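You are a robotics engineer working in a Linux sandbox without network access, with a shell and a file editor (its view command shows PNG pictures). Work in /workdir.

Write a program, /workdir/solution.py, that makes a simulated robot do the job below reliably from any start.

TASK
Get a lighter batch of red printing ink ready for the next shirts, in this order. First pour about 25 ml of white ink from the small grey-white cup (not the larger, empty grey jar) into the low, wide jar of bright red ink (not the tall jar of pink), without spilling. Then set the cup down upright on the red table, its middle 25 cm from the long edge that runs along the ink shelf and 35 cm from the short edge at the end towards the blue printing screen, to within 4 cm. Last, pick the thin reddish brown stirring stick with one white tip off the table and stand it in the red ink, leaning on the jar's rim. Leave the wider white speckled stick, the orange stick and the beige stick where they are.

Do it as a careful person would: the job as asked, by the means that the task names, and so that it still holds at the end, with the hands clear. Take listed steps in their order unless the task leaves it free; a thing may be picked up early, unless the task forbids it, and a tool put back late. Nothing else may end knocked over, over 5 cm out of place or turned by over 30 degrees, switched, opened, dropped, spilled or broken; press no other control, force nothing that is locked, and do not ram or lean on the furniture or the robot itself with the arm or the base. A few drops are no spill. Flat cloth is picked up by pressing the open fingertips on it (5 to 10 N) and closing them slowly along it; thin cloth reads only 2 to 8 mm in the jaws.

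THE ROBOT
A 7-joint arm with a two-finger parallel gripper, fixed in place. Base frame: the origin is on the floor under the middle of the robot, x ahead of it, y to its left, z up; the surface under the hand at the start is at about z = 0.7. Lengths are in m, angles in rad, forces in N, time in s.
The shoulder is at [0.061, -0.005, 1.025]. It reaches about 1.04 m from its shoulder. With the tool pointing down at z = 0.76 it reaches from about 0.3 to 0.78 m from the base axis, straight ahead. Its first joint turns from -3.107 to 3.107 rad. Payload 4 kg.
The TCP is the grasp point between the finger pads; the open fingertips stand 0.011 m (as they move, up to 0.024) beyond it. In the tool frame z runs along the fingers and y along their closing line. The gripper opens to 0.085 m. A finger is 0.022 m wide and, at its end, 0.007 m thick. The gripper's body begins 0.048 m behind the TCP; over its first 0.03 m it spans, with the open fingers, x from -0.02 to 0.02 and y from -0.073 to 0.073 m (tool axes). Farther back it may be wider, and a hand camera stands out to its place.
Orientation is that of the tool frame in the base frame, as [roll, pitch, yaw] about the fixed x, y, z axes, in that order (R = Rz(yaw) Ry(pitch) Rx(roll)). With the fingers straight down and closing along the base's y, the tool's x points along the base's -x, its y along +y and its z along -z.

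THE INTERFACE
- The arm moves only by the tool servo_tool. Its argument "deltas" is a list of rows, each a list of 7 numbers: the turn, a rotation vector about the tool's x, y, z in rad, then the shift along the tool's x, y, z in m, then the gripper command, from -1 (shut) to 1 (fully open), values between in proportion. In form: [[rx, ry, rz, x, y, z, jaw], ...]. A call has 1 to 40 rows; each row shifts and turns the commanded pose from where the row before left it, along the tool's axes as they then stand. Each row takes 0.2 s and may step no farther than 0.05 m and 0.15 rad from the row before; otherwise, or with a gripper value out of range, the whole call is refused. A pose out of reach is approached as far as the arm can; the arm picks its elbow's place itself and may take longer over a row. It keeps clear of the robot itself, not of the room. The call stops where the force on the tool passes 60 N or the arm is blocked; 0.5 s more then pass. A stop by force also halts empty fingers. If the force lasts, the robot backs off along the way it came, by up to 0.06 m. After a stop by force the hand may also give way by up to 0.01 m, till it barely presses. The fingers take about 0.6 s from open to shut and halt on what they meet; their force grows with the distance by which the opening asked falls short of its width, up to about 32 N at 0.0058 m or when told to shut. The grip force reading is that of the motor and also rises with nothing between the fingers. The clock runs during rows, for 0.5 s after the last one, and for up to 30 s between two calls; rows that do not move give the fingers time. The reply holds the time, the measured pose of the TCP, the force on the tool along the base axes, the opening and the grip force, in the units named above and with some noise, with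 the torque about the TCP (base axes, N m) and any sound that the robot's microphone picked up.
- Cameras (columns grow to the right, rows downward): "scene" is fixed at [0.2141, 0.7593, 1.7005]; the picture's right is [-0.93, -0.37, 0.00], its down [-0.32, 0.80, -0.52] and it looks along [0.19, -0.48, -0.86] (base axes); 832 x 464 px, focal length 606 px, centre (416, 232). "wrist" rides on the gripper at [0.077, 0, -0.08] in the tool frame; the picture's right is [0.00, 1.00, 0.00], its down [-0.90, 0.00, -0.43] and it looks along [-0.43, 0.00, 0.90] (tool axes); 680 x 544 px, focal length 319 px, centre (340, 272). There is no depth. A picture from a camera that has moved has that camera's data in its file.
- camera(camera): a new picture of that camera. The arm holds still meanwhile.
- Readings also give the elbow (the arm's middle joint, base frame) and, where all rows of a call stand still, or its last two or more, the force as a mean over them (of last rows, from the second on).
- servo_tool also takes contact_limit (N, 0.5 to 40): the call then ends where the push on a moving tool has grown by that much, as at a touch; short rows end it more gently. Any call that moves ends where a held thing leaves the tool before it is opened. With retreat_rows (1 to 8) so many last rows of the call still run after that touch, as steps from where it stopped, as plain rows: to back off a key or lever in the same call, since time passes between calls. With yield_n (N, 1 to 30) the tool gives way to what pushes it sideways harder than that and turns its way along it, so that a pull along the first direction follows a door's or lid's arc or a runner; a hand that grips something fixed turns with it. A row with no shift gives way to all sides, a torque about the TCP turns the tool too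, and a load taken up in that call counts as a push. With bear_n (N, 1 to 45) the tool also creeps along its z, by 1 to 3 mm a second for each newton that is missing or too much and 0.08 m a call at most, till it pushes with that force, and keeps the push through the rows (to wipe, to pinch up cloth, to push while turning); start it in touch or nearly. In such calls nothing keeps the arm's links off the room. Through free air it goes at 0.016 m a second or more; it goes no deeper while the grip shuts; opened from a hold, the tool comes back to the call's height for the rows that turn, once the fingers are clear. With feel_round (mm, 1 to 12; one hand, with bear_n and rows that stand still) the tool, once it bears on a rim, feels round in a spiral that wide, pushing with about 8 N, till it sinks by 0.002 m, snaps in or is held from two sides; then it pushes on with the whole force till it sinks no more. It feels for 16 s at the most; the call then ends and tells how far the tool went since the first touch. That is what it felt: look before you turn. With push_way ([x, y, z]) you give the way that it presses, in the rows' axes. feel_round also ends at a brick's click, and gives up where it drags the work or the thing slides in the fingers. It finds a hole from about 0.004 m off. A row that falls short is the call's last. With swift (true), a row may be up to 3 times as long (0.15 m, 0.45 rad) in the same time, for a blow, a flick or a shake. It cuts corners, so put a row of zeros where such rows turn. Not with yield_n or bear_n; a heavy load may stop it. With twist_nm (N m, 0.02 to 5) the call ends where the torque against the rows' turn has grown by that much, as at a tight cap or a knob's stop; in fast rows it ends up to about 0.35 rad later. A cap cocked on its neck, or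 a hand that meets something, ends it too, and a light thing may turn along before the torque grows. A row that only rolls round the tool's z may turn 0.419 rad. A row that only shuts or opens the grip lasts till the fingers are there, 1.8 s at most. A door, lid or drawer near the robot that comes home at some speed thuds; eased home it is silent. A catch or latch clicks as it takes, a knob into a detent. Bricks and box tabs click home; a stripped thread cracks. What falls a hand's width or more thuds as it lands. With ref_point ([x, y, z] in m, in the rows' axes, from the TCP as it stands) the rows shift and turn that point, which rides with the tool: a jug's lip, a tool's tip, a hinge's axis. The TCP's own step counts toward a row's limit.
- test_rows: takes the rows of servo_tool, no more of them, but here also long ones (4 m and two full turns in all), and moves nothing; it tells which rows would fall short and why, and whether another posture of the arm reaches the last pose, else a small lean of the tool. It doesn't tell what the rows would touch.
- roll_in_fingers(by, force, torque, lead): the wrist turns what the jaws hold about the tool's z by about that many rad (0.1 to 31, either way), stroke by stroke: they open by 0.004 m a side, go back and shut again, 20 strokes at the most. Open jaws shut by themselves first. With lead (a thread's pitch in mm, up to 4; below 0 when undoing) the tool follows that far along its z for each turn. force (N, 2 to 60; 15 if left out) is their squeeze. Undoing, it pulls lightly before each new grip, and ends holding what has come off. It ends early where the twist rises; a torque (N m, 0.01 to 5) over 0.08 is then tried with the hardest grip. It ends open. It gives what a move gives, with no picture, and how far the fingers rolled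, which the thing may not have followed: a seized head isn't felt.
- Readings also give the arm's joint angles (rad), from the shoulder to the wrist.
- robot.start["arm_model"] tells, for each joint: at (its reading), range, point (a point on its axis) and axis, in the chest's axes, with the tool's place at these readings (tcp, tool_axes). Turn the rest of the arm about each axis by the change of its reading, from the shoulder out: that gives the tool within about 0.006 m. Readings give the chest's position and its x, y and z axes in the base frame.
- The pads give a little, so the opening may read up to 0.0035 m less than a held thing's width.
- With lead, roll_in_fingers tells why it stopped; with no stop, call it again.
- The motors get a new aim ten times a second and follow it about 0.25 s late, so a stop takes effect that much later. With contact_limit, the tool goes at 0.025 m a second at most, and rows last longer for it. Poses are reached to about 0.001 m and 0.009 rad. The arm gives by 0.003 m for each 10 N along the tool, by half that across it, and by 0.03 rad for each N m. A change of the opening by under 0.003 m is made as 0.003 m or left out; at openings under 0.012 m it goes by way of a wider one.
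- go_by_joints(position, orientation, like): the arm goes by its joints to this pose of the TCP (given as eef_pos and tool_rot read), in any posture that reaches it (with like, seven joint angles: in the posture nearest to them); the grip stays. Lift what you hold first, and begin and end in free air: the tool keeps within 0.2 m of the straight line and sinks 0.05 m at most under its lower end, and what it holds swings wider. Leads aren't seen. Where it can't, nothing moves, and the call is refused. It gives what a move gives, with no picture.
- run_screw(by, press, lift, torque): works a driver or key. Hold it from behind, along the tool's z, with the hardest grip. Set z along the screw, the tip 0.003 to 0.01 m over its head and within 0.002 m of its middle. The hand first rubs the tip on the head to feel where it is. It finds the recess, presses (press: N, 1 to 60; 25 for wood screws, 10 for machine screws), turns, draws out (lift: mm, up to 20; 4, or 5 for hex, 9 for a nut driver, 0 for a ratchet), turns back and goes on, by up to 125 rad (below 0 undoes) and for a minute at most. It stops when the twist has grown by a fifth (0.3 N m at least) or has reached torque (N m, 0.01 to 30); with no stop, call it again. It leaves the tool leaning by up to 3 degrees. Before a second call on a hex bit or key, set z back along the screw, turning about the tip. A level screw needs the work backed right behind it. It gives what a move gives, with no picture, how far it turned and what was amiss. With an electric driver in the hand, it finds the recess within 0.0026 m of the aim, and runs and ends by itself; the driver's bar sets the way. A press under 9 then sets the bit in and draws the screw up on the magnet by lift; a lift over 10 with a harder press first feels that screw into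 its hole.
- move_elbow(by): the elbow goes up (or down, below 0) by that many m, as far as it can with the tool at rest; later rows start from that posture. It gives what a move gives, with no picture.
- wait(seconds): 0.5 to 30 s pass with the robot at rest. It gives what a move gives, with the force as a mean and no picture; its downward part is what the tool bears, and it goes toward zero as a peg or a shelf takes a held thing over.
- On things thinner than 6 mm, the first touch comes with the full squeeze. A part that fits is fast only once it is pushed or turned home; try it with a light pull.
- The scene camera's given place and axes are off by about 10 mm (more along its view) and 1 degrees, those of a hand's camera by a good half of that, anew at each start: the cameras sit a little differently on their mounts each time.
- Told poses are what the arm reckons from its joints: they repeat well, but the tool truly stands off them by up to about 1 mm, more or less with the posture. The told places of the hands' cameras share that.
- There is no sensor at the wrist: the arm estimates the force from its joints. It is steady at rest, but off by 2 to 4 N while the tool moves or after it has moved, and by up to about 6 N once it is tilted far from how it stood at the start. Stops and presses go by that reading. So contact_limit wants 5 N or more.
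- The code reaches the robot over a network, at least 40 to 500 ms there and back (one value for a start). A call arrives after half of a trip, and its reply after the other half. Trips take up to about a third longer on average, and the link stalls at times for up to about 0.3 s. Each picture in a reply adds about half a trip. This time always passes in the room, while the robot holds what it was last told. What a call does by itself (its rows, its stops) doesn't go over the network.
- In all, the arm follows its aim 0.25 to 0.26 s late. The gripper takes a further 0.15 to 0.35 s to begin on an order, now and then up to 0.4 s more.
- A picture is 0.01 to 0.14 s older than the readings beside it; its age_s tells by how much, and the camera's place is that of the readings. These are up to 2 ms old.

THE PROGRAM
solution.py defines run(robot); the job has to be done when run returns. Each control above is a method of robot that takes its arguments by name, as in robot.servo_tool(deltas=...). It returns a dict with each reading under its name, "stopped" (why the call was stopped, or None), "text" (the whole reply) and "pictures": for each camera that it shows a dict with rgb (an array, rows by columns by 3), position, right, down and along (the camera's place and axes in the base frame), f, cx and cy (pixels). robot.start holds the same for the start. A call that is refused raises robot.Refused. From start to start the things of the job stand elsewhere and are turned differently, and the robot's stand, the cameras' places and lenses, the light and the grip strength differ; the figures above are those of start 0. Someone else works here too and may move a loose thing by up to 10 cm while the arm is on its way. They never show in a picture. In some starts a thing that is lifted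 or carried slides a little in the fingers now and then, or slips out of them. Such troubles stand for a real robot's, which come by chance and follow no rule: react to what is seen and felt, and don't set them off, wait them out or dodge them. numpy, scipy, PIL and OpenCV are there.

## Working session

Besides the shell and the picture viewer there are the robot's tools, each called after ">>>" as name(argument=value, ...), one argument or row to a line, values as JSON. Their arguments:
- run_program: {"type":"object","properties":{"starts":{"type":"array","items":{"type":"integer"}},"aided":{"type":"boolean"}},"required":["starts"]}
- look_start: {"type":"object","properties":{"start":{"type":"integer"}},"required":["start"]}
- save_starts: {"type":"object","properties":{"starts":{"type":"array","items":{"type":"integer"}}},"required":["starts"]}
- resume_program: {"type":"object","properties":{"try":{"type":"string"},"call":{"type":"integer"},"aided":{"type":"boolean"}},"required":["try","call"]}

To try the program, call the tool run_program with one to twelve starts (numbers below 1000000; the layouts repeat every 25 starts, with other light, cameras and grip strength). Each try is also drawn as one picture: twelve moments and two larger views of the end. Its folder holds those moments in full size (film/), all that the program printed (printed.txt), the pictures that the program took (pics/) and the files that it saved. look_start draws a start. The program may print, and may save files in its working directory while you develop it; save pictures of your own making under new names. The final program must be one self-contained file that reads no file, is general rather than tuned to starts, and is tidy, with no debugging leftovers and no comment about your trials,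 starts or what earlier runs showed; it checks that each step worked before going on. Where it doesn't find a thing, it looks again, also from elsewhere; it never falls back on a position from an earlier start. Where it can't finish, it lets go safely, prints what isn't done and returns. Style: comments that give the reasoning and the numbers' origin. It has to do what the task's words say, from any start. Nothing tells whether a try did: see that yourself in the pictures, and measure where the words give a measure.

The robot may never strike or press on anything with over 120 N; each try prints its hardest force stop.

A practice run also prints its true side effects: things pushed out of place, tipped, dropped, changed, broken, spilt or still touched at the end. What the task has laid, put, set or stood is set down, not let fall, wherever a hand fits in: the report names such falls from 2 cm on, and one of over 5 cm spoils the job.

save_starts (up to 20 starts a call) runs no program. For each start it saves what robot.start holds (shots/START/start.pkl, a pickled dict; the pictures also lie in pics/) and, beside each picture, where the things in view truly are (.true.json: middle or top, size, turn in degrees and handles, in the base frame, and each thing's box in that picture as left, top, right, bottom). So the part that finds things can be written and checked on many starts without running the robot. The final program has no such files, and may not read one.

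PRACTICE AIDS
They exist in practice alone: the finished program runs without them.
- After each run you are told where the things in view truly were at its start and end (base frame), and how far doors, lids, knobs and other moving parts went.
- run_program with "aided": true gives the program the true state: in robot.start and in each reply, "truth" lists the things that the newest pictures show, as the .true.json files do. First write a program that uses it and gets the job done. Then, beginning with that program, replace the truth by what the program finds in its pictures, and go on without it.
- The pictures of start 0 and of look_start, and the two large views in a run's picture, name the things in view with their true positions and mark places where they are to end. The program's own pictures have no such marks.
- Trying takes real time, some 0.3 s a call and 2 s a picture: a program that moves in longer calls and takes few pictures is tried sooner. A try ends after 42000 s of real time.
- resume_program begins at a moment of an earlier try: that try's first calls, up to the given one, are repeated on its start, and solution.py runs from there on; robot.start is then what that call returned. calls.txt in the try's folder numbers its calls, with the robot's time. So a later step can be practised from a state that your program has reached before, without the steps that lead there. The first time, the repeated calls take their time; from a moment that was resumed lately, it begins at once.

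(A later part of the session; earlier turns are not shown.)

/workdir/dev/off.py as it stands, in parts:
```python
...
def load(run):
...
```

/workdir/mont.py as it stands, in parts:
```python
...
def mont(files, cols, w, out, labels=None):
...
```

```bash
cd /workdir && cat src/d_arm.py && cat dev/wrap.py dev/x_cal.py
```

```text
# ---------------------------------------------------------------- the arm

# The hand, its camera and the wrist as balls (x, y, z, radius) in the tool's frame.
HAND = np.array(
    [(x, side * y, z, r) for side in (-1, 1) for x, y, z, r in (
        (0, 0.047, 0, 0.013), (0, 0.048, -0.018, 0.014), (0, 0.054, -0.04, 0.02),
        (0, 0.05, -0.065, 0.025), (0.058, 0.028, -0.16, 0.03))]
    + [(0, 0, -0.08, 0.036), (0, 0, -0.115, 0.042), (0.08, 0, -0.09, 0.033), (0.055, 0, -0.125, 0.03)]
    + [(0, 0, z, 0.05) for z in (-0.16, -0.21, -0.26, -0.31)])
CAMERA = np.array([0.077, 0, -0.08])
CAMERA_LEAN = rad(25.5)        # the camera looks straight down when the tool leans by this much
FULL_OPENING = 0.085


class Arm:
    """Moves the tool along poses of the base frame, and takes the hand's pictures."""

    def __init__(self, robot):
        self.robot = robot
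        self.jaw = 1.0
        self.mount = np.zeros(6)
        self.read(robot.start)
        model, chest = robot.start["arm_model"], np.array(robot.start["chest position"])
        points = np.array(model["point"])
        self.shoulder = chest + points[1]
        self.hand_length = np.linalg.norm(points[5] - model["tcp"])

    def read(self, reply):
        self.reply = reply
        self.pose = Pose(np.array(reply["eef_pos"]),
                         Rotation.from_euler("xyz", reply["tool_rot"]).as_matrix())
        self.opening = reply["gripper_width"]
        return reply

    def rows(self, poses, step, angle):
        path = [self.pose] + between([self.pose, *poses], step, angle)
        steps = [relative(end, start) for start, end in zip(path, path[1:])]
        return [[*Rotation.from_matrix(s.axes).as_rotvec().tolist(), *s.place.tolist(), self.jaw]
                for s in steps]

    def run_rows(self, rows, **options):
        """Why the rows ended early; None if they all ran."""
        for first in range(0, len(rows), 40):
            reply = self.read(self.robot.servo_tool(deltas=rows[first:first + 40], **options))
            if reply["stopped"] or "out of reach" in reply["text"]:
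                return reply["stopped"] or "out of reach"
        return None

    def move(self, poses, step=0.02, angle=0.1):
        """Move through free air; a row of 0.2 s covers `step` and `angle` at the most."""
        reason = self.run_rows(self.rows(poses, step, angle))
        if reason:
            raise Retry(f"the arm did not get there ({reason})")

    def feel(self, poses, force=10, step=0.005):
        """Move slowly, and stop at a touch; True if there was one. The force reading wanders
        by up to 4 N while the arm moves, so the limit has to lie above that."""
        reason = self.run_rows(self.rows(poses, step, 0.05), contact_limit=force)
        if reason and "force" not in reason:
            raise Retry(f"the arm did not get there ({reason})")
        return bool(reason)

    def rise(self, z):
        """Straight up to this height, or as far as the arm reaches."""
        if self.pose.place[2] < z - 0.005:
            self.run_rows(self.rows([raised(self.pose, z)], 0.02, 0.1))

    def reaches(self, poses):
        rows = self.rows(poses, 1.0, 0.6)
        try:
            return "every row is in reach" in self.robot.test_rows(deltas=rows)["text"]
        except self.robot.Refused:
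            return False

    def stretch(self, poses):
        """How far the wrist leaves the range in which the elbow is comfortably bent."""
        spans = np.array([np.linalg.norm(p.place - self.hand_length * p.axes[:, 2] - self.shoulder)
                          for p in poses])
        return max(0, spans.max() - 0.66, 0.33 - spans.min())

    def sweep(self, start, end):
        """Poses from `start` to `end` on an arc round the base. The hand turns so that its
        camera passes on the far side, because the last joint's stop lies on the near side."""
        azimuths = np.array([bearing(start.place), bearing(end.place)])
        azimuths[1] = azimuths[0] + wrap(azimuths[1] - azimuths[0])
        ways = np.array([bearing(pose.axes[:, 1]) + np.pi / 2 for pose in (start, end)])
        wound = np.array([np.clip(self.reply["joint angles"][6], -1, 1), 0])
        swing = np.diff(azimuths + wound + wrap(ways - azimuths - wound))[0]
        around = azimuths[1] - azimuths[0]
        unswung = Pose(turn(-around * UP) @ end.place, turn(-swing * UP) @ end.axes)
        rest = Rotation.from_matrix(unswung.axes @ start.axes.T).as_rotvec()
        count = int(max(abs(swing), abs(around), np.linalg.norm(rest)) / 0.5) + 1
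        return [Pose(turn(s * around * UP) @ (start.place + s * (unswung.place - start.place)),
                     turn(s * swing * UP) @ turn(s * rest) @ start.axes)
                for s in np.arange(count + 1) / count]

    def jump(self, pose):
        """Go to `pose` by the joints, with the elbow up and the wrist unwound; False if the arm
        cannot. The tool may sink by 5 cm on the way, so this is for high over the table."""
        azimuth = bearing(pose.place)
        like = [azimuth, 0.3, 0, 1.5, 0, 1.1, wrap(bearing(pose.axes[:, 1]) + np.pi / 2 - azimuth)]
        try:
            reply = self.robot.go_by_joints(
                position=pose.place.tolist(), like=np.array(like).tolist(),
                orientation=Rotation.from_matrix(pose.axes).as_euler("xyz").tolist())
        except self.robot.Refused:
            return False
        return not self.read(reply)["stopped"]

    def grip(self, opening):
        self.jaw = 2 * opening / FULL_OPENING - 1
        self.run_rows([[0] * 6 + [self.jaw]])
        self.wait(0.5)

    def wait(self, seconds):
        return self.read(self.robot.wait(seconds=seconds))

    def view(self, picture):
        view = View(picture, self.mount)
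        hide_hand(view, *self.pose, self.opening)
        return view

    def look(self):
        return self.view(self.robot.camera(camera="wrist")["pictures"]["wrist"])


# ================= development only
import pickle, time, traceback, sys
TRACE = open('trace.txt', 'w')
class Rec:
    def __init__(s, robot):
        s._r = robot; s.start = robot.start; s.Refused = robot.Refused; s.log = [('start', robot.start)]; s.t = 0
    def __getattr__(s, name):
        f = getattr(s._r, name)
        def call(**kw):
            st = [x.name for x in traceback.extract_stack()[:-1] if x.name not in ('call', 'run', 'do', '<module>', 'wrapped', 'run_rows')]
            tag = '/'.join(st[-4:])
            try: d = f(**kw)
            except s._r.Refused as e:
                print('REFUSED', name, tag, str(e)[:200], file=TRACE); raise
            s.t = d.get('t', s.t)
            if name == 'test_rows':
                if 'every row' not in d['text']: print('  test_rows:', d['text'][:160].replace('\n', ' '), file=TRACE)
            else:
                d = dict(d); d['call'] = (name, kw); s.log.append((tag, d))
            if d.get('stopped'): print(f'[{s.t}] stop in {tag}:', d['stopped'][:60], d.get('eef_pos'), file=TRACE)
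            if 'sound' in d.get('text', '').lower(): print(f'[{s.t}] SOUND', tag, [l for l in d['text'].split('\n') if 'sound' in l.lower()])
            return d
        return call
def trace(cls, name, show):
    f = getattr(cls, name)
    def wrapped(self, *a, **k):
        t0 = time.process_time(); r = f(self, *a, **k)
        try: print(f'[{self.robot.t}] {name}:', show(self, r, *a, **k), file=TRACE, flush=True)
        except Exception as e: print('trace failed', name, repr(e))
        return r
    setattr(cls, name, wrapped)
mm = lambda v: np.round(np.array(v, float) * 1e3, 1).tolist()
def true_of(job, name):
    for _, d in reversed(job.robot.log):
        for t in d.get('truth') or []:
            if t['name'] == name and not (name == 'stirring stick' and abs(t['size'][2] - 0.215) > 0.001): return t
TN = {CUP: 'white mixing cup', JAR: 'red ink jar'}
def err(job, v):
    t = true_of(job, TN[v]); return mm(job.rims[v] - [*t['centre'][:2], 0.7 + v.height]) if t else mm(job.rims[v])
trace(Job, 'calibrate', lambda j, r: ('mount', mm(j.arm.mount[:3]), np.round(np.degrees(j.arm.mount[3:]), 2).tolist(), err(j, CUP), err(j, JAR)))
def spot_show(j, r):
    tb = true_of(j, 'folding table')
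    if not tb: return mm(j.spot)
    y = rad(tb['yaw']); o = j.spot - tb['top']
    return 'uv', mm([o @ heading(y), o @ heading(y + np.pi / 2)]), 'half', mm(j.table.half)
trace(Job, 'find_spot', spot_show)
trace(Job, 'see', lambda j, r, v, view: (v.name, None if r is None else mm(r), err(j, v)))
trace(Job, 'search', lambda j, r, v, views: (v.name, r, err(j, v) if r else None))
def choose_show(j, r, options, what, but=None):
    lab = r[1]; lab = lab if isinstance(lab, tuple) else (lab,)
    az = bearing(r[0][1].place)
    return what, [round(np.degrees(l)) if np.ndim(l) == 0 else mm(l - j.spot) for l in lab if l is not None], 'az', round(np.degrees(az)), 'room', mm(j.clearance(r[0], but)), 'stretch', mm(j.arm.stretch(r[0]))
trace(Job, 'choose', choose_show)
def cup_show(j, r):
    p = j.load_pose(); t = true_of(j, TN[CUP])
    return 'hold', mm(j.hold.place), 'ink', None if j.ink is None else mm((j.ink - p.place) @ p.axes), 'w', j.arm.opening, j.arm.reply['gripper_force'], t and (mm(p.place - 0.047 * p.axes[:, 2] - t['centre']), t['tilt'])
trace(Job, 'check_cup', cup_show)
def stick_show(j, r, *a):
    t = true_of(j, 'stirring stick')
    return r and (mm(r.place - 0.1075 * r.axes[:, 0] - (t['centre'] if t else 0)), round(float(np.degrees(bearing(r.axes[:, 0]))), 1), t and t['yaw'])
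trace(Job, 'search_stick', stick_show)
_run = run
def run(robot):
    rec = Rec(robot)
    try: _run(rec)
    except Exception: traceback.print_exc(file=sys.stdout)
    finally:
        print('end at', rec.t, 'calls', len(rec.log), 'low elbow', min(d['elbow'][2] for _, d in rec.log if 'elbow' in d)); pickle.dump(rec.log, open('log.pkl', 'wb'))

def level(self, tag, n=2):
    for k in range(n):
        self.arm.wait(2); self.check_cup()
        print(tag, 'level', None if self.ink is None else mm((self.ink - self.load_pose().place) @ self.load_pose().axes), 't', self.robot.t, 'real', round(time.time() - T0))
def _pour(self):
    if self.load is not CUP: self.take_cup()
    way, side = self.reach_jar()
    print('plan', np.degrees([way, side]).round()); level(self, 'static', 1)
    self.arm.move(self.pour_poses(way, side, rad([0, 15, 30]))); self.confirm(JAR, 0.008)
    self.arm.move(self.pour_poses(way, side, rad([15, 0]))); level(self, 'woken')
    for deg in (84, 90):
        self.arm.move(self.pour_poses(way, side, rad([15, 30]))); self.confirm(JAR, 0.008)
        path = self.pour_poses(way, side, rad(np.linspace(30, deg, 10)))
        self.arm.run_rows(self.arm.rows(path[1:], 0.02, 0.12) + [[0] * 6 + [self.arm.jaw]] * 3)
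        t0 = self.arm.reply['t']; f0 = self.arm.reply['mean force']; F = [(0, f0)]
        while self.robot.t < t0 + 12:
            r = self.arm.wait(0.5); F.append((round(r['t'] - t0, 1), np.round(np.subtract(r['mean force'], f0), 2).tolist()))
            if len(F) > 2 and F[-1][1][2] - F[1][1][2] > 0.3: break
        self.arm.look()
        self.arm.move(path[::-1][1:] + self.pour_poses(way, side, rad([15, 0])), 0.02, 0.12)
        print(deg, F); level(self, f'after {deg}', 3)
def _run(robot):
    global T0; T0 = time.time()
    job = Job(robot); job.attempt(job.survey); job.attempt(lambda: _pour(job)); job.attempt(job.set_cup_down); job.locate(JAR)
```

```bash
cd /workdir && cat src/e_job.py
```

```text
# ---------------------------------------------------------------- the job

CLEAR_Z = TABLE_Z + 0.29       # 7 cm over the tallest things on the table
# Leaning by 40 degrees, the palm stays behind the cup, and the hand ends as far the other
# way when the cup is tipped. The pads sit just under the rim.
GRASP_LEAN = rad(40)
GRASP_DEPTH = 0.017
CARRY_HEIGHT = 0.11            # clears the red jar by 2.5 cm
# Foot near the far wall, shaft on the near rim: 0.12 m of the stick lie inside the jar, which
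# is more than half, so it rests. The grip has to be outside of the jar.
STICK_FOOT = 0.038
STICK_SLOPE = np.arctan2(JAR.height - JAR_FLOOR, STICK_FOOT + JAR_BORE)
STICK_GRIP = 0.16

# What the hand may hold, as balls (x, y, z, radius) in its own frame. The cup's frame sits in
# the middle of its rim, the stick's under the end of its white tip.
STICK = "stick"
BALLS = {CUP: np.array([(*(0.034 * heading(a) - depth * UP), 0.008)
                        for a in rad(np.arange(0, 360, 30.0)) for depth in (0.007, 0.047, 0.087)]),
         STICK: np.array([(-s, 0, 0.002, 0.007) for s in np.linspace(0.005, 0.21, 15)])}


class Job:
    def __init__(self, robot):
        self.robot = robot
        self.arm = Arm(robot)
        self.views = []            # pictures with an empty hand
        self.rims = {}             # vessel: the middle of its rim, as last seen standing
        self.stick = None          # its frame, as last seen lying
        self.load = None           # CUP, STICK or None
        self.hold = None           # the tool's pose in the load's frame
        self.taken_at = None       # the tool's pose when it closed on the load
        self.poured = 0.0

    # ------------------------------------------------------------ looking

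    def look(self):
        view = self.arm.look()
        if self.load is CUP:
            rim, axes = self.load_pose()
            view.hide(rim + 1.08 * CUP.radius * heading(rad(np.arange(0, 360, 15.0))) @ axes.T)
        elif self.load is None:
            self.views.append(view)
        return view

    def look_from(self, poses):
        """A picture from the first of these high poses that the arm can get to."""
        self.arm.rise(CLEAR_Z)
        for pose in poses:
            if self.load and self.arm.reaches(self.route(pose)):
                self.travel(pose)
                return self.look()
            if not self.load and self.arm.jump(pose):
                return self.look()
        raise Retry("the arm cannot get to a place to look from")

    def look_towards(self, azimuth, lean=GRASP_LEAN):
        """A wide picture from half way out; a held cup stays upright. Far to the side the arm
        meets its own stand, so there the hand turns instead."""
        return self.look_from([Pose(at_height(0.49 * heading(share * azimuth), TABLE_Z + 0.49),
                                    tool_axes(azimuth, lean)) for share in (1, 0.8, 0.6, 0.4)])

    def fan(self):
        """Three pictures that cover the table between them."""
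        return [self.look_towards(self.towards_table + aside) for aside in rad([-35, 0, 35])]

    def look_at(self, target, swing=0.0, beyond=0.0, height=0.4):
        """A close picture with an empty hand, turned by `swing` from straight outward. The
        camera stands `beyond` the target, or as near to that as the arm reaches with ease."""
        outward, way = heading(bearing(target)), bearing(target) + swing
        camera = at_height(target, TABLE_Z + height) + beyond * heading(way)
        options = []
        for back in np.arange(-0.09, 0.16, 0.015):
            axes = tool_axes(way - swing * max(back, 0) / 0.3, CAMERA_LEAN + np.arctan2(back, 0.3))
            pose = Pose(camera - back * outward - axes @ CAMERA, axes)
            options.append((self.arm.stretch([pose]) + 0.1 * abs(back), back, pose))
        return self.look_from([pose for *_, pose in sorted(options)])

    def search(self, vessel, views):
        """Take the vessel's place from pictures of the whole table."""
        found = rim_candidates(views, vessel, self.table.middle, self.table.half, self.table.axes)
        if found and found[0][0] > 0.3:
            self.rims[vessel] = found[0][1]
            return True
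        return False

    def search_again(self, vessel):
        if not self.search(vessel, self.fan()):
            raise Retry(f"the {vessel.name} does not stand anywhere in view")

    def see(self, vessel, view):
        """Take the vessel's place from this picture; how far it is from the last, None if unseen."""
        rim = find_rim(view, vessel, self.rims[vessel])
        if rim is None:
            return None
        moved = level_distance(rim.middle, self.rims[vessel])
        self.rims[vessel] = rim.middle
        return moved

    def confirm(self, vessel, within):
        """Look from where the hand is whether the vessel still stands where the plan has it."""
        moved = self.see(vessel, self.look())
        if moved is None or moved > within:
            raise Retry(f"the {vessel.name} is not where it was")

    def confirm_jar(self):
        """The same with a full hand, which has to search by itself if the jar is out of sight."""
        moved = self.see(JAR, self.look())
        if moved is None:
            self.search_again(JAR)
        if moved is None or moved > 0.01:
            raise Retry("the red jar is not where it was")

    def locate(self, vessel):
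        """A fresh fix on the vessel from above, with an empty hand; returns the picture."""
        for swing in rad([0, 40, -40]):
            view = self.look_at(self.rims[vessel], swing)
            if self.see(vessel, view) is not None:
                return view
            self.search_again(vessel)
        raise Retry(f"the {vessel.name}'s rim cannot be made out")

    def survey(self):
        start = self.robot.start["pictures"]
        self.views = self.views or [self.arm.view(start["wrist"])]
        try:
            self.towards_table = Table([View(start["scene"], np.zeros(6)), *self.views]).direction
        except Retry:
            self.towards_table = bearing(self.arm.pose.place)
        self.fan()
        self.table = Table(self.views)
        self.towards_table = bearing(self.table.middle)
        for vessel in (CUP, JAR):
            if not self.search(vessel, self.views):
                self.search_again(vessel)
        self.calibrate()
        self.find_spot()
        for swing in rad([-45, 45]):
            self.look_at(self.spot, swing, beyond=0.08)
        self.room = Room(self.table, self.views, [(rim, v.radius) for v, rim in self.rims.items()])

    def calibrate(self):
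        """Solve for the hand camera's mounting error from views all round both vessels."""
        for vessel in (JAR, CUP):
            for swing in rad([0, -60, 60]):
                self.see(vessel, self.look_at(self.rims[vessel], swing, beyond=0.07))
        sightings = {vessel: list(filter(None, (find_rim(view, vessel, rim, 0.03) for view in self.views)))
                     for vessel, rim in self.rims.items()}
        # Sightings from before a vessel was moved do not fit in; the worst go one by one.
        while min(map(len, sightings.values())) >= 4:
            mount, circles, misses = solve_mount(sightings)
            vessel = max(misses, key=lambda v: max(misses[v]))
            if max(misses[vessel]) < 0.0008:
                self.arm.mount[:] = mount
                self.rims = circles
                return
            del sightings[vessel][np.argmax(misses[vessel])]
        del self.views[1:]
        raise Retry("the views of the cup and the jar do not agree")

    def find_spot(self):
        """Where the cup is to stand. The shelf lies along the edge away from the robot."""
        table = self.table = Table(self.views)
        end = table.screen_end(self.views)
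        for side in (1, -1, 0.7, -0.7):
            if not end:
                corner = table.point(side * (table.half[0] + 0.25), table.half[1])
                end = table.screen_end([self.look_towards(bearing(corner), rad(65))])
        if not end:
            raise Retry("the blue printing screen is not in view")
        for axis, side, aim in ((0, end, (end, 0)), (1, 1, (-0.3 * end, 1))):
            if not table.settle_edge(self.views, axis, side):
                self.look_at(table.point(*table.half * aim), beyond=-0.2, height=0.5)
                if not table.settle_edge(self.views, axis, side):
                    raise Retry("the table's edges cannot be made out")
        self.spot = table.point(end * (table.half[0] + TABLE_HANDLE - FROM_SCREEN_EDGE),
                                table.half[1] - FROM_SHELF_EDGE)

    # ------------------------------------------------------------ planning

    def load_pose(self):
        axes = self.arm.pose.axes @ self.hold.axes.T
        return Pose(self.arm.pose.place - axes @ self.hold.place, axes)

    def carrying(self, place, axes):
        """The tool's pose that puts the load's frame here."""
        return Pose(place + axes @ self.hold.place, axes @ self.hold.axes)

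    def clearance(self, poses, target=None):
        """The least gap between the hand or its load and the things around, along these poses.
        The load may come as near to `target` as it likes, and so may an empty hand."""
        parts = [(HAND, None if self.load else target)]
        if self.load:
            own = BALLS[self.load]
            parts.append((np.column_stack([(own[:, :3] - self.hold.place) @ self.hold.axes, own[:, 3]]), target))
        path, gaps = poses[:1] + between(poses, 0.02, 0.15), []
        for balls, allowed in parts:
            points = np.array([pose.place + balls[:, :3] @ pose.axes.T for pose in path])
            gaps += [(self.room.gap(points) - balls[:, 3]).min()]
            gaps += [(vessel_gap(points, vessel, rim) - balls[:, 3]).min()
                     for vessel, rim in self.rims.items() if vessel not in (allowed, self.load)]
        return min(gaps)

    def route(self, goal):
        """Up, across at the lowest height that is clear, and down: what is carried low falls little."""
        for level in TABLE_Z + np.array([0, 0.19, 0.23, 0.27, 0.31, 0.36]):
            across = self.arm.sweep(raised(self.arm.pose, level), raised(goal, level))
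            if self.clearance(across) > 0.015:
                break
        return across + [goal]

    def choose(self, options, what, target=None):
        """Of (cost, poses, label) options, the one with room to spare that the arm can follow.
        More than 3 cm of room gains nothing; costs are in the same measure."""
        ranked = []
        for cost, poses, label in options:
            stretch = self.arm.stretch(poses)
            room = self.clearance(poses, target) if stretch < 0.07 else -1
            if room > 0:
                ranked.append((cost + stretch / 2 - min(room, 0.03), len(ranked), poses, label))
        for *_, poses, label in sorted(ranked)[:40]:
            if self.arm.reaches(self.route(poses[0]) + poses[1:]):
                return poses, label
        raise Retry(f"there is no room or no reach to {what}")

    @staticmethod
    def ways(place):
        """Bearings for the hand at this place, each with a small cost for being turned aside."""
        return [(0.006 * swing ** 2, bearing(place) + swing) for swing in rad(np.arange(-140, 141, 10.0))]

    def travel(self, goal):
        self.arm.move(self.route(goal))

    # ------------------------------------------------------------ holding and letting go

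    def close_on(self, load, frame, opening):
        self.arm.grip(opening)
        self.load, self.hold, self.taken_at = load, relative(self.arm.pose, frame), self.arm.pose

    def holds(self):
        """Whether the jaws are kept open by the load; the pads give by up to 3.5 mm."""
        width = 2 * CUP.radius if self.load is CUP else STICK_WIDTH
        return self.load is not None and abs(self.arm.opening - width + 0.0015) < 0.0035

    def let_go(self):
        """Open, draw the fingers back along themselves, and go up."""
        if self.load is CUP:
            self.rims[CUP] = at_height(self.load_pose().place, TABLE_Z + CUP.height)
        self.load = None
        self.arm.grip(min(self.arm.opening + 0.02, FULL_OPENING))
        if self.arm.pose.place[2] < CLEAR_Z - 0.05:
            back = shifted(self.arm.pose, -0.05 * self.arm.pose.axes[:, 2])
            self.arm.run_rows(self.arm.rows([back], 0.008, 0.1))
            self.arm.rise(CLEAR_Z)
        self.arm.grip(FULL_OPENING)

    def put_back(self):
        """Set the load down where it was taken, or else where the hand is."""
        try:
            self.travel(shifted(self.taken_at, 0.03 * UP))
            self.arm.feel([shifted(self.taken_at, -0.005 * UP)], 6, 0.003)
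        except Retry:
            down = Pose(at_height(self.arm.pose.place, self.taken_at.place[2] - 0.005), self.arm.pose.axes)
            self.arm.run_rows(self.arm.rows([down], 0.005, 0.1), contact_limit=6)
        self.let_go()

    def recover(self):
        """Get to where any step can start afresh: with the load held high, or the hand clear."""
        self.arm.wait(1)
        if self.holds():
            self.arm.rise(self.taken_at.place[2] + CARRY_HEIGHT)
        else:
            self.let_go()

    # ------------------------------------------------------------ the cup

    @staticmethod
    def grasp_poses(rim, way):
        """Above, behind and at the grasp, and lifted. The way in is level, so that the cup's
        round wall meets the pads gently if it is off the middle."""
        grasp = Pose(rim - GRASP_DEPTH * UP, tool_axes(way, GRASP_LEAN))
        behind = shifted(grasp, -0.035 * heading(way))
        return [shifted(behind, CARRY_HEIGHT * UP), behind, grasp, shifted(grasp, CARRY_HEIGHT * UP)]

    def take_cup(self):
        self.locate(CUP)
        options = [(cost, self.grasp_poses(self.rims[CUP], way), way) for cost, way in self.ways(self.rims[CUP])]
        (above, behind, *_), way = self.choose(options, "take the cup", CUP)
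        self.travel(above)
        self.confirm(CUP, 0.006)
        if self.arm.feel([behind]):
            raise Retry("the hand met something beside the cup")
        self.confirm(CUP, 0.006)
        _, behind, grasp, lifted = self.grasp_poses(self.rims[CUP], way)
        if self.arm.feel([behind, grasp]):
            raise Retry("the fingers met the cup")
        self.close_on(CUP, Pose(self.rims[CUP], turn(way * UP)), 2 * CUP.radius - 0.006)
        self.check_cup()
        self.arm.move([lifted], step=0.01)
        self.check_cup()

    def check_cup(self):
        """Measure how the upright cup sits in the fingers, and where its ink stands."""
        if not self.holds():
            raise Retry("the cup is not in the fingers")
        view = self.arm.look()
        guess, axes = self.load_pose()
        for drop in (0, 0.006, 0.012):
            found = trace_rim(view, CUP, guess - drop * UP)
            if found:
                # The rim's size in the picture tells how far under the camera it is.
                camera = view.pose()[0]
                rim = camera + (found.middle - camera) * CUP.radius / found.radius
                self.ink = trace_ink(view, rim)
                self.hold = relative(self.arm.pose, Pose(rim, axes))
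                return
        self.put_back()
        raise Retry("the cup does not sit in the fingers as it should")

    def pour_poses(self, way, side, tilts):
        """The cup tipped about its lip, which stays over the jar's middle, as low as leaves
        14 mm between the cup's wall or foot and the jar's rim."""
        towards = heading(way + side)
        poses = []
        for tilt in tilts:
            tip = tipped(way + side, tilt)
            rise = max(0, min(CUP.height * np.cos(tilt), JAR_BORE / np.tan(tilt + 1e-6)))
            lip = self.rims[JAR] + (rise + 0.014) * UP - 0.005 * towards
            poses.append(self.carrying(lip - CUP.radius * tip @ towards, tip @ turn(way * UP)))
        return poses

    def before_jar(self, way):
        """From here the camera sees the whole jar over the upright cup."""
        place = at_height(self.rims[JAR] - 0.14 * heading(way), TABLE_Z + CUP.height + CARRY_HEIGHT)
        return self.carrying(place, turn(way * UP))

    def reach_jar(self):
        """Bring the cup in front of the jar. Returns the hand's bearing, and how far aside from
        it the cup is to tip: that keeps the wrist nearer to the robot if the jar stands far out."""
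        options = [(cost + 0.01 * abs(side),
                    [self.before_jar(way)] + self.pour_poses(way, side, rad(np.arange(0, 91, 15.0))),
                    (way, side))
                   for cost, way in self.ways(self.rims[JAR]) for side in rad([0, -20, 20, -40, 40])]
        poses, plan = self.choose(options, "pour", JAR)
        self.travel(poses[0])
        self.check_cup()
        self.confirm_jar()
        return plan

    def pour(self):
        if self.load is not CUP:
            self.take_cup()
        way, side = self.reach_jar()

    def cup_down_poses(self, spot, way):
        standing = self.carrying(at_height(spot, TABLE_Z + CUP.height), turn(way * UP))
        return [shifted(standing, CARRY_HEIGHT * UP), standing, shifted(standing, -0.05 * standing.axes[:, 2])]

    def cup_stands_on_spot(self):
        self.locate(CUP)
        return level_distance(self.rims[CUP], self.spot) < 0.025

    def set_cup_down(self):
        if self.load is not CUP:
            if self.cup_stands_on_spot():
                return
            self.take_cup()
        # The spot is given to within 4 cm; a third of that may be spent on keeping clear.
        spots = [self.spot, *(self.spot + 0.013 * heading(rad(np.arange(0, 360, 60.0))))]
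        options = [(cost + level_distance(spot, self.spot) / 2, self.cup_down_poses(spot, way), (spot, way))
                   for spot in spots for cost, way in self.ways(spot)]
        (above, standing, _), plan = self.choose(options, "set the cup down")
        self.travel(above)
        self.check_cup()
        self.arm.move([shifted(self.cup_down_poses(*plan)[1], 0.02 * UP)], step=0.015)
        self.check_cup()
        standing = self.cup_down_poses(*plan)[1]
        if not self.arm.feel([shifted(standing, 0.01 * UP), shifted(standing, -0.012 * UP)], 6, 0.003):
            raise Retry("the table did not take the cup")
        self.let_go()
        if not self.cup_stands_on_spot():
            raise Retry("the cup does not stand on its spot")

    # ------------------------------------------------------------ the stick

    def search_stick(self, views):
        for view in reversed(views):
            stick = find_stick(view, self.table.middle, self.table.half, self.table.axes)
            if stick:
                return stick
        return None

    def locate_stick(self):
        near = self.stick or self.search_stick(self.views) or self.search_stick(self.fan())
        if near:
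            self.stick = self.search_stick([self.look_at(near.place - 0.06 * near.axes[:, 0])])
        if not near or not self.stick:
            self.stick = self.search_stick(self.fan())
            raise Retry("the stick does not lie where it was looked for")

    def take_stick(self):
        self.locate_stick()
        stick = self.stick
        ready = Pose(stick.place - STICK_GRIP * stick.axes[:, 0] + 0.04 * UP,
                     tool_axes(bearing(stick.axes[:, 0]), 0))
        above = shifted(ready, CARRY_HEIGHT * UP)
        self.choose([(0, [above, ready], None)], "take the stick")
        self.arm.grip(0.03)
        self.travel(above)
        self.arm.move([ready], step=0.015)
        if not stick_lies_at(self.arm.look(), stick):
            raise Retry("the stick is not where it was")
        # The stick is only 4 mm thick, so the fingers close along the table's felt height.
        if not self.arm.feel([shifted(ready, -0.03 * UP)], 7, 0.003):
            raise Retry("the fingers did not reach the table")
        self.close_on(STICK, stick, 0)
        if self.holds():
            self.arm.move([above], step=0.01)
        if not self.holds():
            raise Retry("the stick is not in the fingers")

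    def stick_poses(self, way, roll):
        """Level over the jar, where the camera sees it; tipped over it; the tip just over its
        floor; the tip near the far wall and the shaft 2 mm over the rim; the hand drawn back."""
        rim = self.rims[JAR]

        def pose(forward, up, slope, roll):
            axes = tipped(way, slope) @ turn(way * UP) @ turn([roll, 0, 0])
            return self.carrying(rim + forward * heading(way) + up * UP, axes)

        floor, steep = JAR_FLOOR - JAR.height, STICK_SLOPE + rad(10)
        rest = pose(STICK_FOOT, floor + 0.002, STICK_SLOPE, roll)
        return [pose(0.11, 0.07, 0, roll), pose(0.02, 0.04, steep, roll), pose(0.02, floor + 0.008, steep, roll),
                rest, shifted(rest, -0.05 * rest.axes[:, 2])]

    def stand_stick(self):
        if self.load is not STICK:
            self.take_stick()
        options = [(0.2 * cost + 0.02 * abs(roll), self.stick_poses(way, roll), (way, roll))
                   for cost, way in self.ways(self.rims[JAR]) for roll in rad([0, -20, 20, -35, 35])]
        poses, (way, roll) = self.choose(options, "stand the stick in the jar", JAR)
        self.travel(poses[0])
        self.confirm_jar()
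        _, over, inside, rest, _ = self.stick_poses(way, roll)
        self.arm.move([over])
        # A stick that has sagged between the pads pivots back when its tip meets the jar's floor.
        self.arm.feel([inside, rest])
        self.let_go()
        if not stick_leans_in(self.locate(JAR), self.rims[JAR], way):
            raise Retry("the stick is not seen leaning in the jar")

    # ------------------------------------------------------------ all of it

    def attempt(self, step):
        """Run a step until it works. Each step starts from what the hand holds and sees."""
        for _ in range(8):
            try:
                return step()
            except Retry as trouble:
                reason = str(trouble)
                print(f"Setback: {reason}.")
                self.recover()
        raise GiveUp(reason)


def run(robot):
    job = Job(robot)
    steps = [(job.survey, "finding the things"), (job.pour, "pouring the white ink"),
             (job.set_cup_down, "setting the cup down"), (job.stand_stick, "standing the stick in the ink")]
    try:
        while steps:
            job.attempt(steps[0][0])
            del steps[0]
    except (GiveUp, Retry, robot.Refused) as trouble:
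        print(f"Stopped: {trouble}. Not done: {', '.join(name for _, name in steps)}.")
        if job.load:
            job.put_back()
```

```bash
cd /workdir && ls runs runs/012* runs/012_start0/pics | head -100; cat runs/012_start0/printed.txt; cat runs/012_start7/printed.txt; cat dev/off.py dev/ed.py mont.py show.py
```

```text
runs:
002_start1
003_start0
004_start0
005_start0
006_start0
007_start1
007_start3
007_start4
007_start6
007_start8
007_start9
008_start1
008_start4
008_start6
009_start0
009_start10
009_start11
009_start12
009_start2
009_start3
009_start4
009_start5
009_start6
009_start7
009_start8
009_start9
010_start0
010_start3
010_start4
011_start0
011_start27
011_start3
011_start31
011_start5
011_start7
012_start0
012_start7

runs/012_start0:
calls.txt
film
film.png
log.pkl
pics
printed.txt
solution.py
trace.txt

runs/012_start0/pics:
000_scene.json
000_scene.png
000_wrist.json
000_wrist.png
004_wrist.json
004_wrist.png
006_wrist.json
006_wrist.png
009_wrist.json
009_wrist.png
011_wrist.json
011_wrist.png
014_wrist.json
014_wrist.png
017_wrist.json
017_wrist.png
020_wrist.json
020_wrist.png
022_wrist.json
022_wrist.png
025_wrist.json
025_wrist.png
028_wrist.json
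028_wrist.png
031_wrist.json
031_wrist.png
034_wrist.json
034_wrist.png
037_wrist.json
037_wrist.png
040_wrist.json
040_wrist.png
045_wrist.json
045_wrist.png
047_wrist.json
047_wrist.png
051_wrist.json
051_wrist.png
053_wrist.json
053_wrist.png
055_wrist.json
055_wrist.png
058_wrist.json
058_wrist.png
061_wrist.json
061_wrist.png
064_wrist.json
064_wrist.png
066_wrist.json
066_wrist.png
plan [-30.   0.]
static level [-0.8, 0.2, -56.4] t 101.9 real 107
woken level [-0.5, 0.0, -56.7] t 111.2 real 192
woken level [-0.5, 0.1, -56.8] t 115.2 real 199
84 [(0, [0.95, 1.12, -2.96]), (1.2, [0.19, -0.22, 0.12]), (2.6, [0.18, -0.23, 0.23]), (3.9, [0.16, -0.23, 0.28]), (5.1, [0.16, -0.22, 0.3]), (6.4, [0.17, -0.2, 0.37]), (7.7, [0.18, -0.2, 0.41]), (9.0, [0.2, -0.21, 0.4]), (10.2, [0.21, -0.18, 0.37]), (11.5, [0.21, -0.16, 0.35]), (12.8, [0.25, -0.16, 0.36])]
after 84 level [-0.4, -0.4, -71.1] t 141.8 real 1064
after 84 level None t 145.6 real 1072
after 84 level [-0.6, -0.3, -71.0] t 149.5 real 1081
90 [(0, [1.01, 1.16, -0.97]), (1.3, [0.18, -0.07, -0.27]), (2.6, [0.21, -0.07, -0.21]), (3.9, [0.23, -0.08, -0.16]), (5.1, [0.21, -0.08, -0.16]), (6.4, [0.19, -0.07, -0.13]), (7.7, [0.19, -0.09, -0.11]), (8.9, [0.2, -0.11, -0.1]), (10.2, [0.22, -0.1, -0.09]), (11.5, [0.23, -0.11, -0.09]), (12.7, [0.25, -0.12, -0.04])]
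after 90 level [0.7, 0.8, -75.0] t 177.7 real 1512
after 90 level None t 181.7 real 1521
after 90 level None t 185.6 real 1529
end at 212.7 calls 104 low elbow 1.2111
plan [ -7. -20.]
static level [-0.8, 0.9, -54.3] t 97.4 real 105
woken level [-0.2, 1.0, -54.0] t 106.1 real 185
woken level [-0.6, 0.7, -53.6] t 109.8 real 192
84 [(0, [1.62, -1.11, -2.22]), (1.2, [0.43, -0.21, -0.22]), (2.4, [0.44, -0.17, -0.09]), (3.5, [0.45, -0.17, -0.02]), (4.7, [0.48, -0.14, 0.05]), (5.9, [0.46, -0.14, 0.08]), (7.1, [0.48, -0.1, 0.14])]
after 84 level [1.2, -0.4, -73.9] t 130.0 real 1020
after 84 level [1.1, -0.4, -74.0] t 133.6 real 1029
after 84 level [0.4, -1.3, -69.5] t 137.3 real 1036
90 [(0, [2.05, -1.08, -2.48]), (1.2, [0.22, 0.03, 0.0]), (2.4, [0.25, 0.07, 0.05]), (3.6, [0.23, 0.07, 0.09]), (4.7, [0.24, 0.07, 0.12]), (5.9, [0.23, 0.05, 0.15]), (7.1, [0.26, 0.07, 0.11]), (8.3, [0.26, 0.07, 0.12]), (9.5, [0.29, 0.02, 0.13]), (10.7, [0.31, 0.05, 0.17]), (11.9, [0.31, 0.05, 0.19]), (13.0, [0.33, 0.02, 0.21])]
after 90 level None t 163.3 real 1931
after 90 level [-0.2, 0.1, -78.7] t 167.0 real 1939
after 90 level None t 170.6 real 1947
end at 195.9 calls 101 low elbow 1.165
import pickle,sys,time,glob,os
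exec(''.join(open(f).read() for f in sorted(glob.glob('/workdir/src/*.py'))),globals())
def load(run):
    L=pickle.load(open(f'/workdir/runs/{run}/log.pkl','rb')); m=np.zeros(6); V=[]; S=[]; last=None
    for t,d in L:
        if 'eef_pos' in d: last=d
        for c,p in d.get('pictures',{}).items():
            v=View(p,m if c=='wrist' else np.zeros(6)); v.tag=t; v.read=last; v.truth=d.get('truth')
            if c=='wrist':
                R=Rotation.from_euler('xyz',last['tool_rot']).as_matrix(); p0=np.array(last['eef_pos']); v.tool=Pose(p0,R)
                hide_hand(v,p0,R,last['gripper_width'])
                V.append(v)
            else: S.append(v)
    return V,S,m
def first_truth(V,S):
    T={}
    for v in S+V:
        for t in v.truth or []: T.setdefault((t['name'],tuple(t.get('size',(0,0,0)))),t)
    D={k[0]:t for k,t in T.items() if k[0]!='stirring stick' or k[1][2]==0.215}
    tb=D['folding table']; y=rad(tb['yaw']); O=np.array(tb['top']); A=np.array([heading(y),heading(y+np.pi/2),UP])
    return T,D,O,A
def calib(V,D,m):
    sight={ves:[r for r in [find_rim(v,ves,at_height(D[n]['centre'],0.7+ves.height),0.03) for v in V if 'fan' in v.tag or 'calib' in v.tag] if r] for ves,n in ((CUP,'white mixing cup'),(JAR,'red ink jar'))}
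    m[:],c,ms=solve_mount(sight); return c
def sub(p,a,b,n=1):
    s=open(p).read(); assert s.count(a)>=1,(p,a); open(p,'w').write(s.replace(a,b) if n==0 else s.replace(a,b,n))
def cut(p,a,b,new):
    s=open(p).read(); i=s.index(a); j=s.index(b,i) if b else len(s); open(p,'w').write(s[:i]+new+s[j:])
A_,B_,C_,D_,E_=['/workdir/src/'+n for n in ('a_head.py','b_view.py','c_sense.py','d_arm.py','e_job.py')]
import sys, cv2, numpy as np, json
def mont(files, cols, w, out, labels=None):
    ims=[]
    for i,f in enumerate(files):
        im=cv2.imread(f) if isinstance(f,str) else f
        s=w/im.shape[1]
        im=cv2.resize(im,None,fx=s,fy=s,interpolation=cv2.INTER_AREA if s<1 else cv2.INTER_CUBIC)
        cv2.putText(im,str(labels[i]) if labels is not None else str(i),(5,22),0,0.7,(0,255,255),2)
        ims.append(im)
    h=max(i.shape[0] for i in ims)
    ims=[np.pad(i,((0,h-i.shape[0]),(0,w-i.shape[1]),(0,0))) for i in ims]
    while len(ims)%cols: ims.append(np.zeros_like(ims[0]))
    cv2.imwrite(out,np.vstack([np.hstack(ims[i:i+cols]) for i in range(0,len(ims),cols)]))
import sys,pickle
from mont import *
def show(run,sel=None,cols=5,w=400,out='v/a.png',crop=None):
    L=pickle.load(open(f'runs/{run}/log.pkl','rb'))
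    P=[(t,p['rgb'][...,::-1].copy()) for t,d in L for c,p in d.get('pictures',{}).items()]
    idx=list(range(len(P))) if sel is None else sel
    ims=[P[i][1] if crop is None else P[i][1][crop[1]:crop[3],crop[0]:crop[2]].copy() for i in idx]
    mont(ims,cols,w,out,[f'{i} {P[i][0]}' for i in idx])
```

```bash
cd /workdir && python3 -c "
import pickle
L=pickle.load(open('runs/012_start0/log.pkl','rb'))
for t in L[-1][1].get('truth') or []: print(t)
print(L[-1][1].keys())
for i,(t,d) in enumerate(L):
    if i>45: print(i,t,d.get('t'),d.get('call',[None])[0], list(d.get('pictures',{}).keys()))
print(L[62][1]['text'])
"; cat dev/e4.py; cat dev/e5.py
```

```text
{'name': 'white mixing cup', 'centre': [0.658, 0.276, 0.747], 'size': [0.08, 0.08, 0.094], 'yaw': 128.0, 'tilt': 0, 'foot_top_z': [0.7, 0.794]}
{'name': 'red ink jar', 'centre': [0.452, 0.381, 0.743], 'size': [0.112, 0.112, 0.085], 'yaw': 81.0, 'tilt': 0, 'foot_top_z': [0.7, 0.785]}
{'name': 'folding table', 'top': [0.474, 0.262, 0.7], 'size': [0.84, 0.38], 'yaw': -45.0}
{'name': 'stirring stick', 'centre': [0.546, 0.037, 0.702], 'size': [0.011, 0.004, 0.215], 'yaw': -45.0, 'tilt': 90, 'foot_top_z': [0.7, 0.704]}
{'name': 'red jar', 'top': [0.452, 0.381, 0.704], 'size': [0.071, 0.071], 'yaw': 81.0}
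{'name': 'pink jar', 'centre': [0.54, 0.549, 0.778], 'size': [0.11, 0.11, 0.155], 'yaw': -45.0, 'tilt': 0, 'foot_top_z': [0.7, 0.855]}
{'name': 'stirring stick', 'centre': [0.637, 0.507, 0.811], 'size': [0.014, 0.004, 0.235], 'yaw': 179.0, 'tilt': 25, 'foot_top_z': [0.704, 0.919]}
{'name': 'green jar', 'centre': [0.636, 0.491, 0.78], 'size': [0.09, 0.09, 0.16], 'yaw': -45.0, 'tilt': 0, 'foot_top_z': [0.7, 0.86]}
{'name': 'sponge', 'centre': [0.168, 0.359, 0.718], 'corners': [[0.184, 0.426, 0.722], [0.103, 0.385, 0.722], [0.151, 0.291, 0.722], [0.232, 0.332, 0.722]], 'top_z': 0.736}
{'name': 'paper sheet', 'centre': [0.186, 0.359, 0.7], 'corners': [[0.275, 0.439, 0.7], [0.125, 0.462, 0.7], [0.096, 0.279, 0.7], [0.246, 0.255, 0.7]], 'top_z': 0.701, 'own_corners': [[0.096, 0.279, 0.7], [0.246, 0.255, 0.7], [0.275, 0.439, 0.7], [0.125, 0.462, 0.7]], 'lies_open': 1.0}
{'name': 'empty grey jar', 'centre': [0.338, 0.642, 0.766], 'size': [0.1, 0.1, 0.131], 'yaw': -45.0, 'tilt': 0, 'foot_top_z': [0.7, 0.831]}
{'name': 'blue jar', 'centre': [0.737, 0.448, 0.778], 'size': [0.098, 0.098, 0.155], 'yaw': -45.0, 'tilt': 0, 'foot_top_z': [0.7, 0.855]}
{'name': 'stirring stick', 'centre': [0.775, 0.342, 0.757], 'size': [0.017, 0.004, 0.19], 'yaw': -86.0, 'tilt': 58, 'foot_top_z': [0.704, 0.809]}
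dict_keys(['stopped', 'text', 'taken', 'truth', 'pictures', 'call'])
46 _pour/level/check_cup/look None camera ['wrist']
47 attempt/<lambda>/_pour/move 118.5 servo_tool []
48 _pour/confirm/look/look None camera ['wrist']
49 _run/attempt/<lambda>/_pour 122.1 servo_tool []
50 attempt/<lambda>/_pour/wait 123.3 wait []
51 attempt/<lambda>/_pour/wait 124.7 wait []
52 attempt/<lambda>/_pour/wait 126.0 wait []
53 attempt/<lambda>/_pour/wait 127.2 wait []
54 attempt/<lambda>/_pour/wait 128.5 wait []
55 attempt/<lambda>/_pour/wait 129.8 wait []
56 attempt/<lambda>/_pour/wait 131.1 wait []
57 attempt/<lambda>/_pour/wait 132.3 wait []
58 attempt/<lambda>/_pour/wait 133.6 wait []
59 attempt/<lambda>/_pour/wait 134.9 wait []
60 attempt/<lambda>/_pour/look None camera ['wrist']
61 attempt/<lambda>/_pour/move 139.0 servo_tool []
62 <lambda>/_pour/level/wait 141.8 wait []
63 _pour/level/check_cup/look None camera ['wrist']
64 <lambda>/_pour/level/wait 145.6 wait []
65 _pour/level/check_cup/look None camera ['wrist']
66 <lambda>/_pour/level/wait 149.5 wait []
67 _pour/level/check_cup/look None camera ['wrist']
68 attempt/<lambda>/_pour/move 153.3 servo_tool []
69 _pour/confirm/look/look None camera ['wrist']
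70 _run/attempt/<lambda>/_pour 157.8 servo_tool []
71 attempt/<lambda>/_pour/wait 159.1 wait []
72 attempt/<lambda>/_pour/wait 160.4 wait []
73 attempt/<lambda>/_pour/wait 161.7 wait []
74 attempt/<lambda>/_pour/wait 162.9 wait []
75 attempt/<lambda>/_pour/wait 164.2 wait []
76 attempt/<lambda>/_pour/wait 165.5 wait []
77 attempt/<lambda>/_pour/wait 166.7 wait []
78 attempt/<lambda>/_pour/wait 168.0 wait []
79 attempt/<lambda>/_pour/wait 169.3 wait []
80 attempt/<lambda>/_pour/wait 170.5 wait []
81 attempt/<lambda>/_pour/look None camera ['wrist']
82 attempt/<lambda>/_pour/move 174.9 servo_tool []
83 <lambda>/_pour/level/wait 177.7 wait []
84 _pour/level/check_cup/look None camera ['wrist']
85 <lambda>/_pour/level/wait 181.7 wait []
86 _pour/level/check_cup/look None camera ['wrist']
87 <lambda>/_pour/level/wait 185.6 wait []
88 _pour/level/check_cup/look None camera ['wrist']
89 attempt/set_cup_down/travel/move 191.3 servo_tool []
90 attempt/set_cup_down/check_cup/look None camera ['wrist']
91 _run/attempt/set_cup_down/move 194.4 servo_tool []
92 attempt/set_cup_down/check_cup/look None camera ['wrist']
93 _run/attempt/set_cup_down/feel 198.4 servo_tool []
94 attempt/set_cup_down/let_go/grip 199.8 servo_tool []
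95 set_cup_down/let_go/grip/wait 201.1 wait []
96 _run/attempt/set_cup_down/let_go 203.2 servo_tool []
97 attempt/set_cup_down/let_go/rise 205.8 servo_tool []
98 attempt/set_cup_down/let_go/grip 206.8 servo_tool []
99 set_cup_down/let_go/grip/wait 208.1 wait []
100 locate/look_at/look_from/jump 210.4 go_by_joints []
101 look_at/look_from/look/look None camera ['wrist']
102 locate/look_at/look_from/jump 212.7 go_by_joints []
103 look_at/look_from/look/look None camera ['wrist']
t: 141.8
eef_pos: [0.4126, 0.4044, 0.8766]
tool_rot: [3.14, -0.693, -0.523]
contact_force: [-0.8, -1.1, 0.4]
mean force: [-0.82, -1.1, 0.42]
wrist_torque: [0.24, -0.04, 0.19]
gripper_width: 0.0795
gripper_force: 18.4
joint angles: [1.695, 0.929, 0.866, 1.522, 0.045, 0.93, -1.625]
elbow: [0.0259, 0.3379, 1.273]
chest position: [-0.0001, 0.0001, 1.0248]
chest axes: [[1.0, 0.0, 0.0], [0.0, 1.0, 0.0], [0.0, 0.0, 1.0]]
def run(robot):
    a=Arm(robot)
    cup=np.array(thing(robot.start,'white mixing cup')['centre']); jar=np.array(thing(robot.start,'red ink jar')['centre'])
    az=np.arctan2(cup[1],cup[0]); L=rad(35)
    try:
        R=frame(az,L); d=np.array([np.cos(az),np.sin(az),0]); up=np.array([0,0,1.])
        g=np.array([cup[0],cup[1],0.794-0.018])
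        a.take(robot.go_by_joints(position=list(g+0.2*up-0.035*d),orientation=list(Rot.from_matrix(R).as_euler('xyz'))))
        a.path([(g+0.06*up-0.035*d,R),(g-0.035*d,R)],v=0.02)
        a.go(g,R,v=0.008)
        a.grip(0.8)
        a.go(g+0.11*up,R,v=0.015); a.cam(tag='lifted')
        phi=np.arctan2(jar[1],jar[0])-rad(70); d=np.array([np.cos(phi),np.sin(phi),0])
        def pose(th):
            ax=np.cos(th)*up+np.sin(th)*d; fw=np.cos(th)*d-np.sin(th)*up
            h=max(0,min(0.094*np.cos(th),0.045/max(np.tan(th),1e-3)))+0.014
            lip=np.array([jar[0],jar[1],0.785+h])-0.012*d
            return lip-0.018*ax-0.039*fw, frame(phi,L-th)
        p,R=pose(0)
        def weigh(tag):
            a.path([(p-0.09*d+0.03*up,R),(p-0.09*d,R)],v=0.012,w=0.08)
            for k in range(2):
                w=a.take(robot.wait(seconds=4),'weigh'); print(tag,w['mean force'],w['wrist_torque'],w['eef_pos'],w['joint angles'][:4])
        for k in range(3): weigh('w0')
        a.cam(tag='before')
        for t in (64,68,70,72,74,76,78,82):
            a.go(p,R,v=0.02)
            a.path([pose(rad(x)) for x in np.linspace(0,t,20)[1:]],v=0.02,w=0.1)
            a.cam(tag=f'{t} a'); F=[]
            for k in range(5): F.append(a.take(robot.wait(seconds=1))['mean force'][2])
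            print(t,F)
            a.cam(tag=f'{t} b')
            a.path([pose(rad(x)) for x in np.linspace(t,0,15)[1:]],v=0.02,w=0.1)
            weigh(t); a.cam(tag=f'after {t}')
        goal=np.array([0.665,0.269,g[2]]); R=frame(np.arctan2(goal[1],goal[0]),L)
        a.go(goal+0.115*up,R,v=0.015,w=0.08)
        a.go(goal+0.01*up,R,v=0.015)
        a.go(goal-0.004*up,R,v=0.003,contact_limit=6)
        a.grip(1.0); a.cam()
        d=np.array([*R[:2,0],0]); d/=np.linalg.norm(d)
        a.path([(goal-0.04*d,R),(goal-0.04*d+0.15*up,R)],v=0.015)
    finally: a.save()
def run(robot):
    a=Arm(robot)
    T={t['name']:t for t in robot.start['truth'] if not(t['name']=='stirring stick' and t['centre'][2]>0.71)}
    cup=np.array(T['white mixing cup']['centre']); jar=np.array(T['red ink jar']['centre'])
    tb=T['folding table']; yaw=rad(tb['yaw']); U=np.array([np.cos(yaw),np.sin(yaw),0]); Vv=np.array([-np.sin(yaw),np.cos(yaw),0]); O=np.array(tb['top'])
    stick=O+0.21*U-0.108*Vv
    up=np.array([0,0,1.]); LOOK=np.array([-0.43,0,0.903])
    pickle.dump(dict(cup=cup,jar=jar,U=U,V=Vv,O=O,stick=stick),open('truth.pkl','wb'))
    try:
        mid=O-0.12*U+0.09*Vv; az0=np.arctan2(mid[1],mid[0])
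        first=True
        for daz,r,z,lean in ((-50,0.45,1.32,32),(-18,0.58,1.2,25),(12,0.40,1.3,32),(40,0.56,1.2,25)):
            az=az0+rad(daz); R=frame(az,rad(lean)); p=np.array([r*np.cos(az),r*np.sin(az),z])-R@CAM
            if first:
                a.take(robot.go_by_joints(position=list(p),orientation=list(Rot.from_matrix(R).as_euler('xyz')),like=[az,0,0,1.5,0,1.1,0])); first=False; print(a.d['joint angles'],a.d['t'])
            else: a.go(p,R,v=0.045,w=0.14)
            a.cam(tag='survey')
        for name,tgt,vs in (('cup',cup,((-70,25,0.28),(0,12,0.28),(70,25,0.28))),('jar',jar,((0,25,0.28),)),('stick',stick,((0,25,0.22),))):
          az=np.arctan2(tgt[1],tgt[0])
          for phi,lean,dist in vs:
            R=frame(az+rad(phi),rad(lean)); c=np.array([*tgt[:2],0.794])-R@LOOK*dist
            a.go(c-R@CAM,R,v=0.045,w=0.14); a.cam(tag=name)
    finally: a.save()
```

```bash
cd /workdir && python3 -c "
from mont import *
import glob
fs=sorted(glob.glob('runs/012_start0/pics/*_wrist.png'))
print(len(fs),[f[-13:-10] for f in fs])
import pickle
L=pickle.load(open('runs/012_start0/log.pkl','rb'))
idx=[46,48,60,63,67,81]
mont([L[i][1]['pictures']['wrist']['rgb'][...,::-1].copy() for i in idx],3,660,'v/a.png',idx)
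"
```

```text
37 ['000', '004', '006', '009', '011', '014', '017', '020', '022', '025', '028', '031', '034', '037', '040', '045', '047', '051', '053', '055', '058', '061', '064', '066', '080', '084', '086', '089', '091', '105', '109', '111', '113', '117', '119', '130', '132']
```

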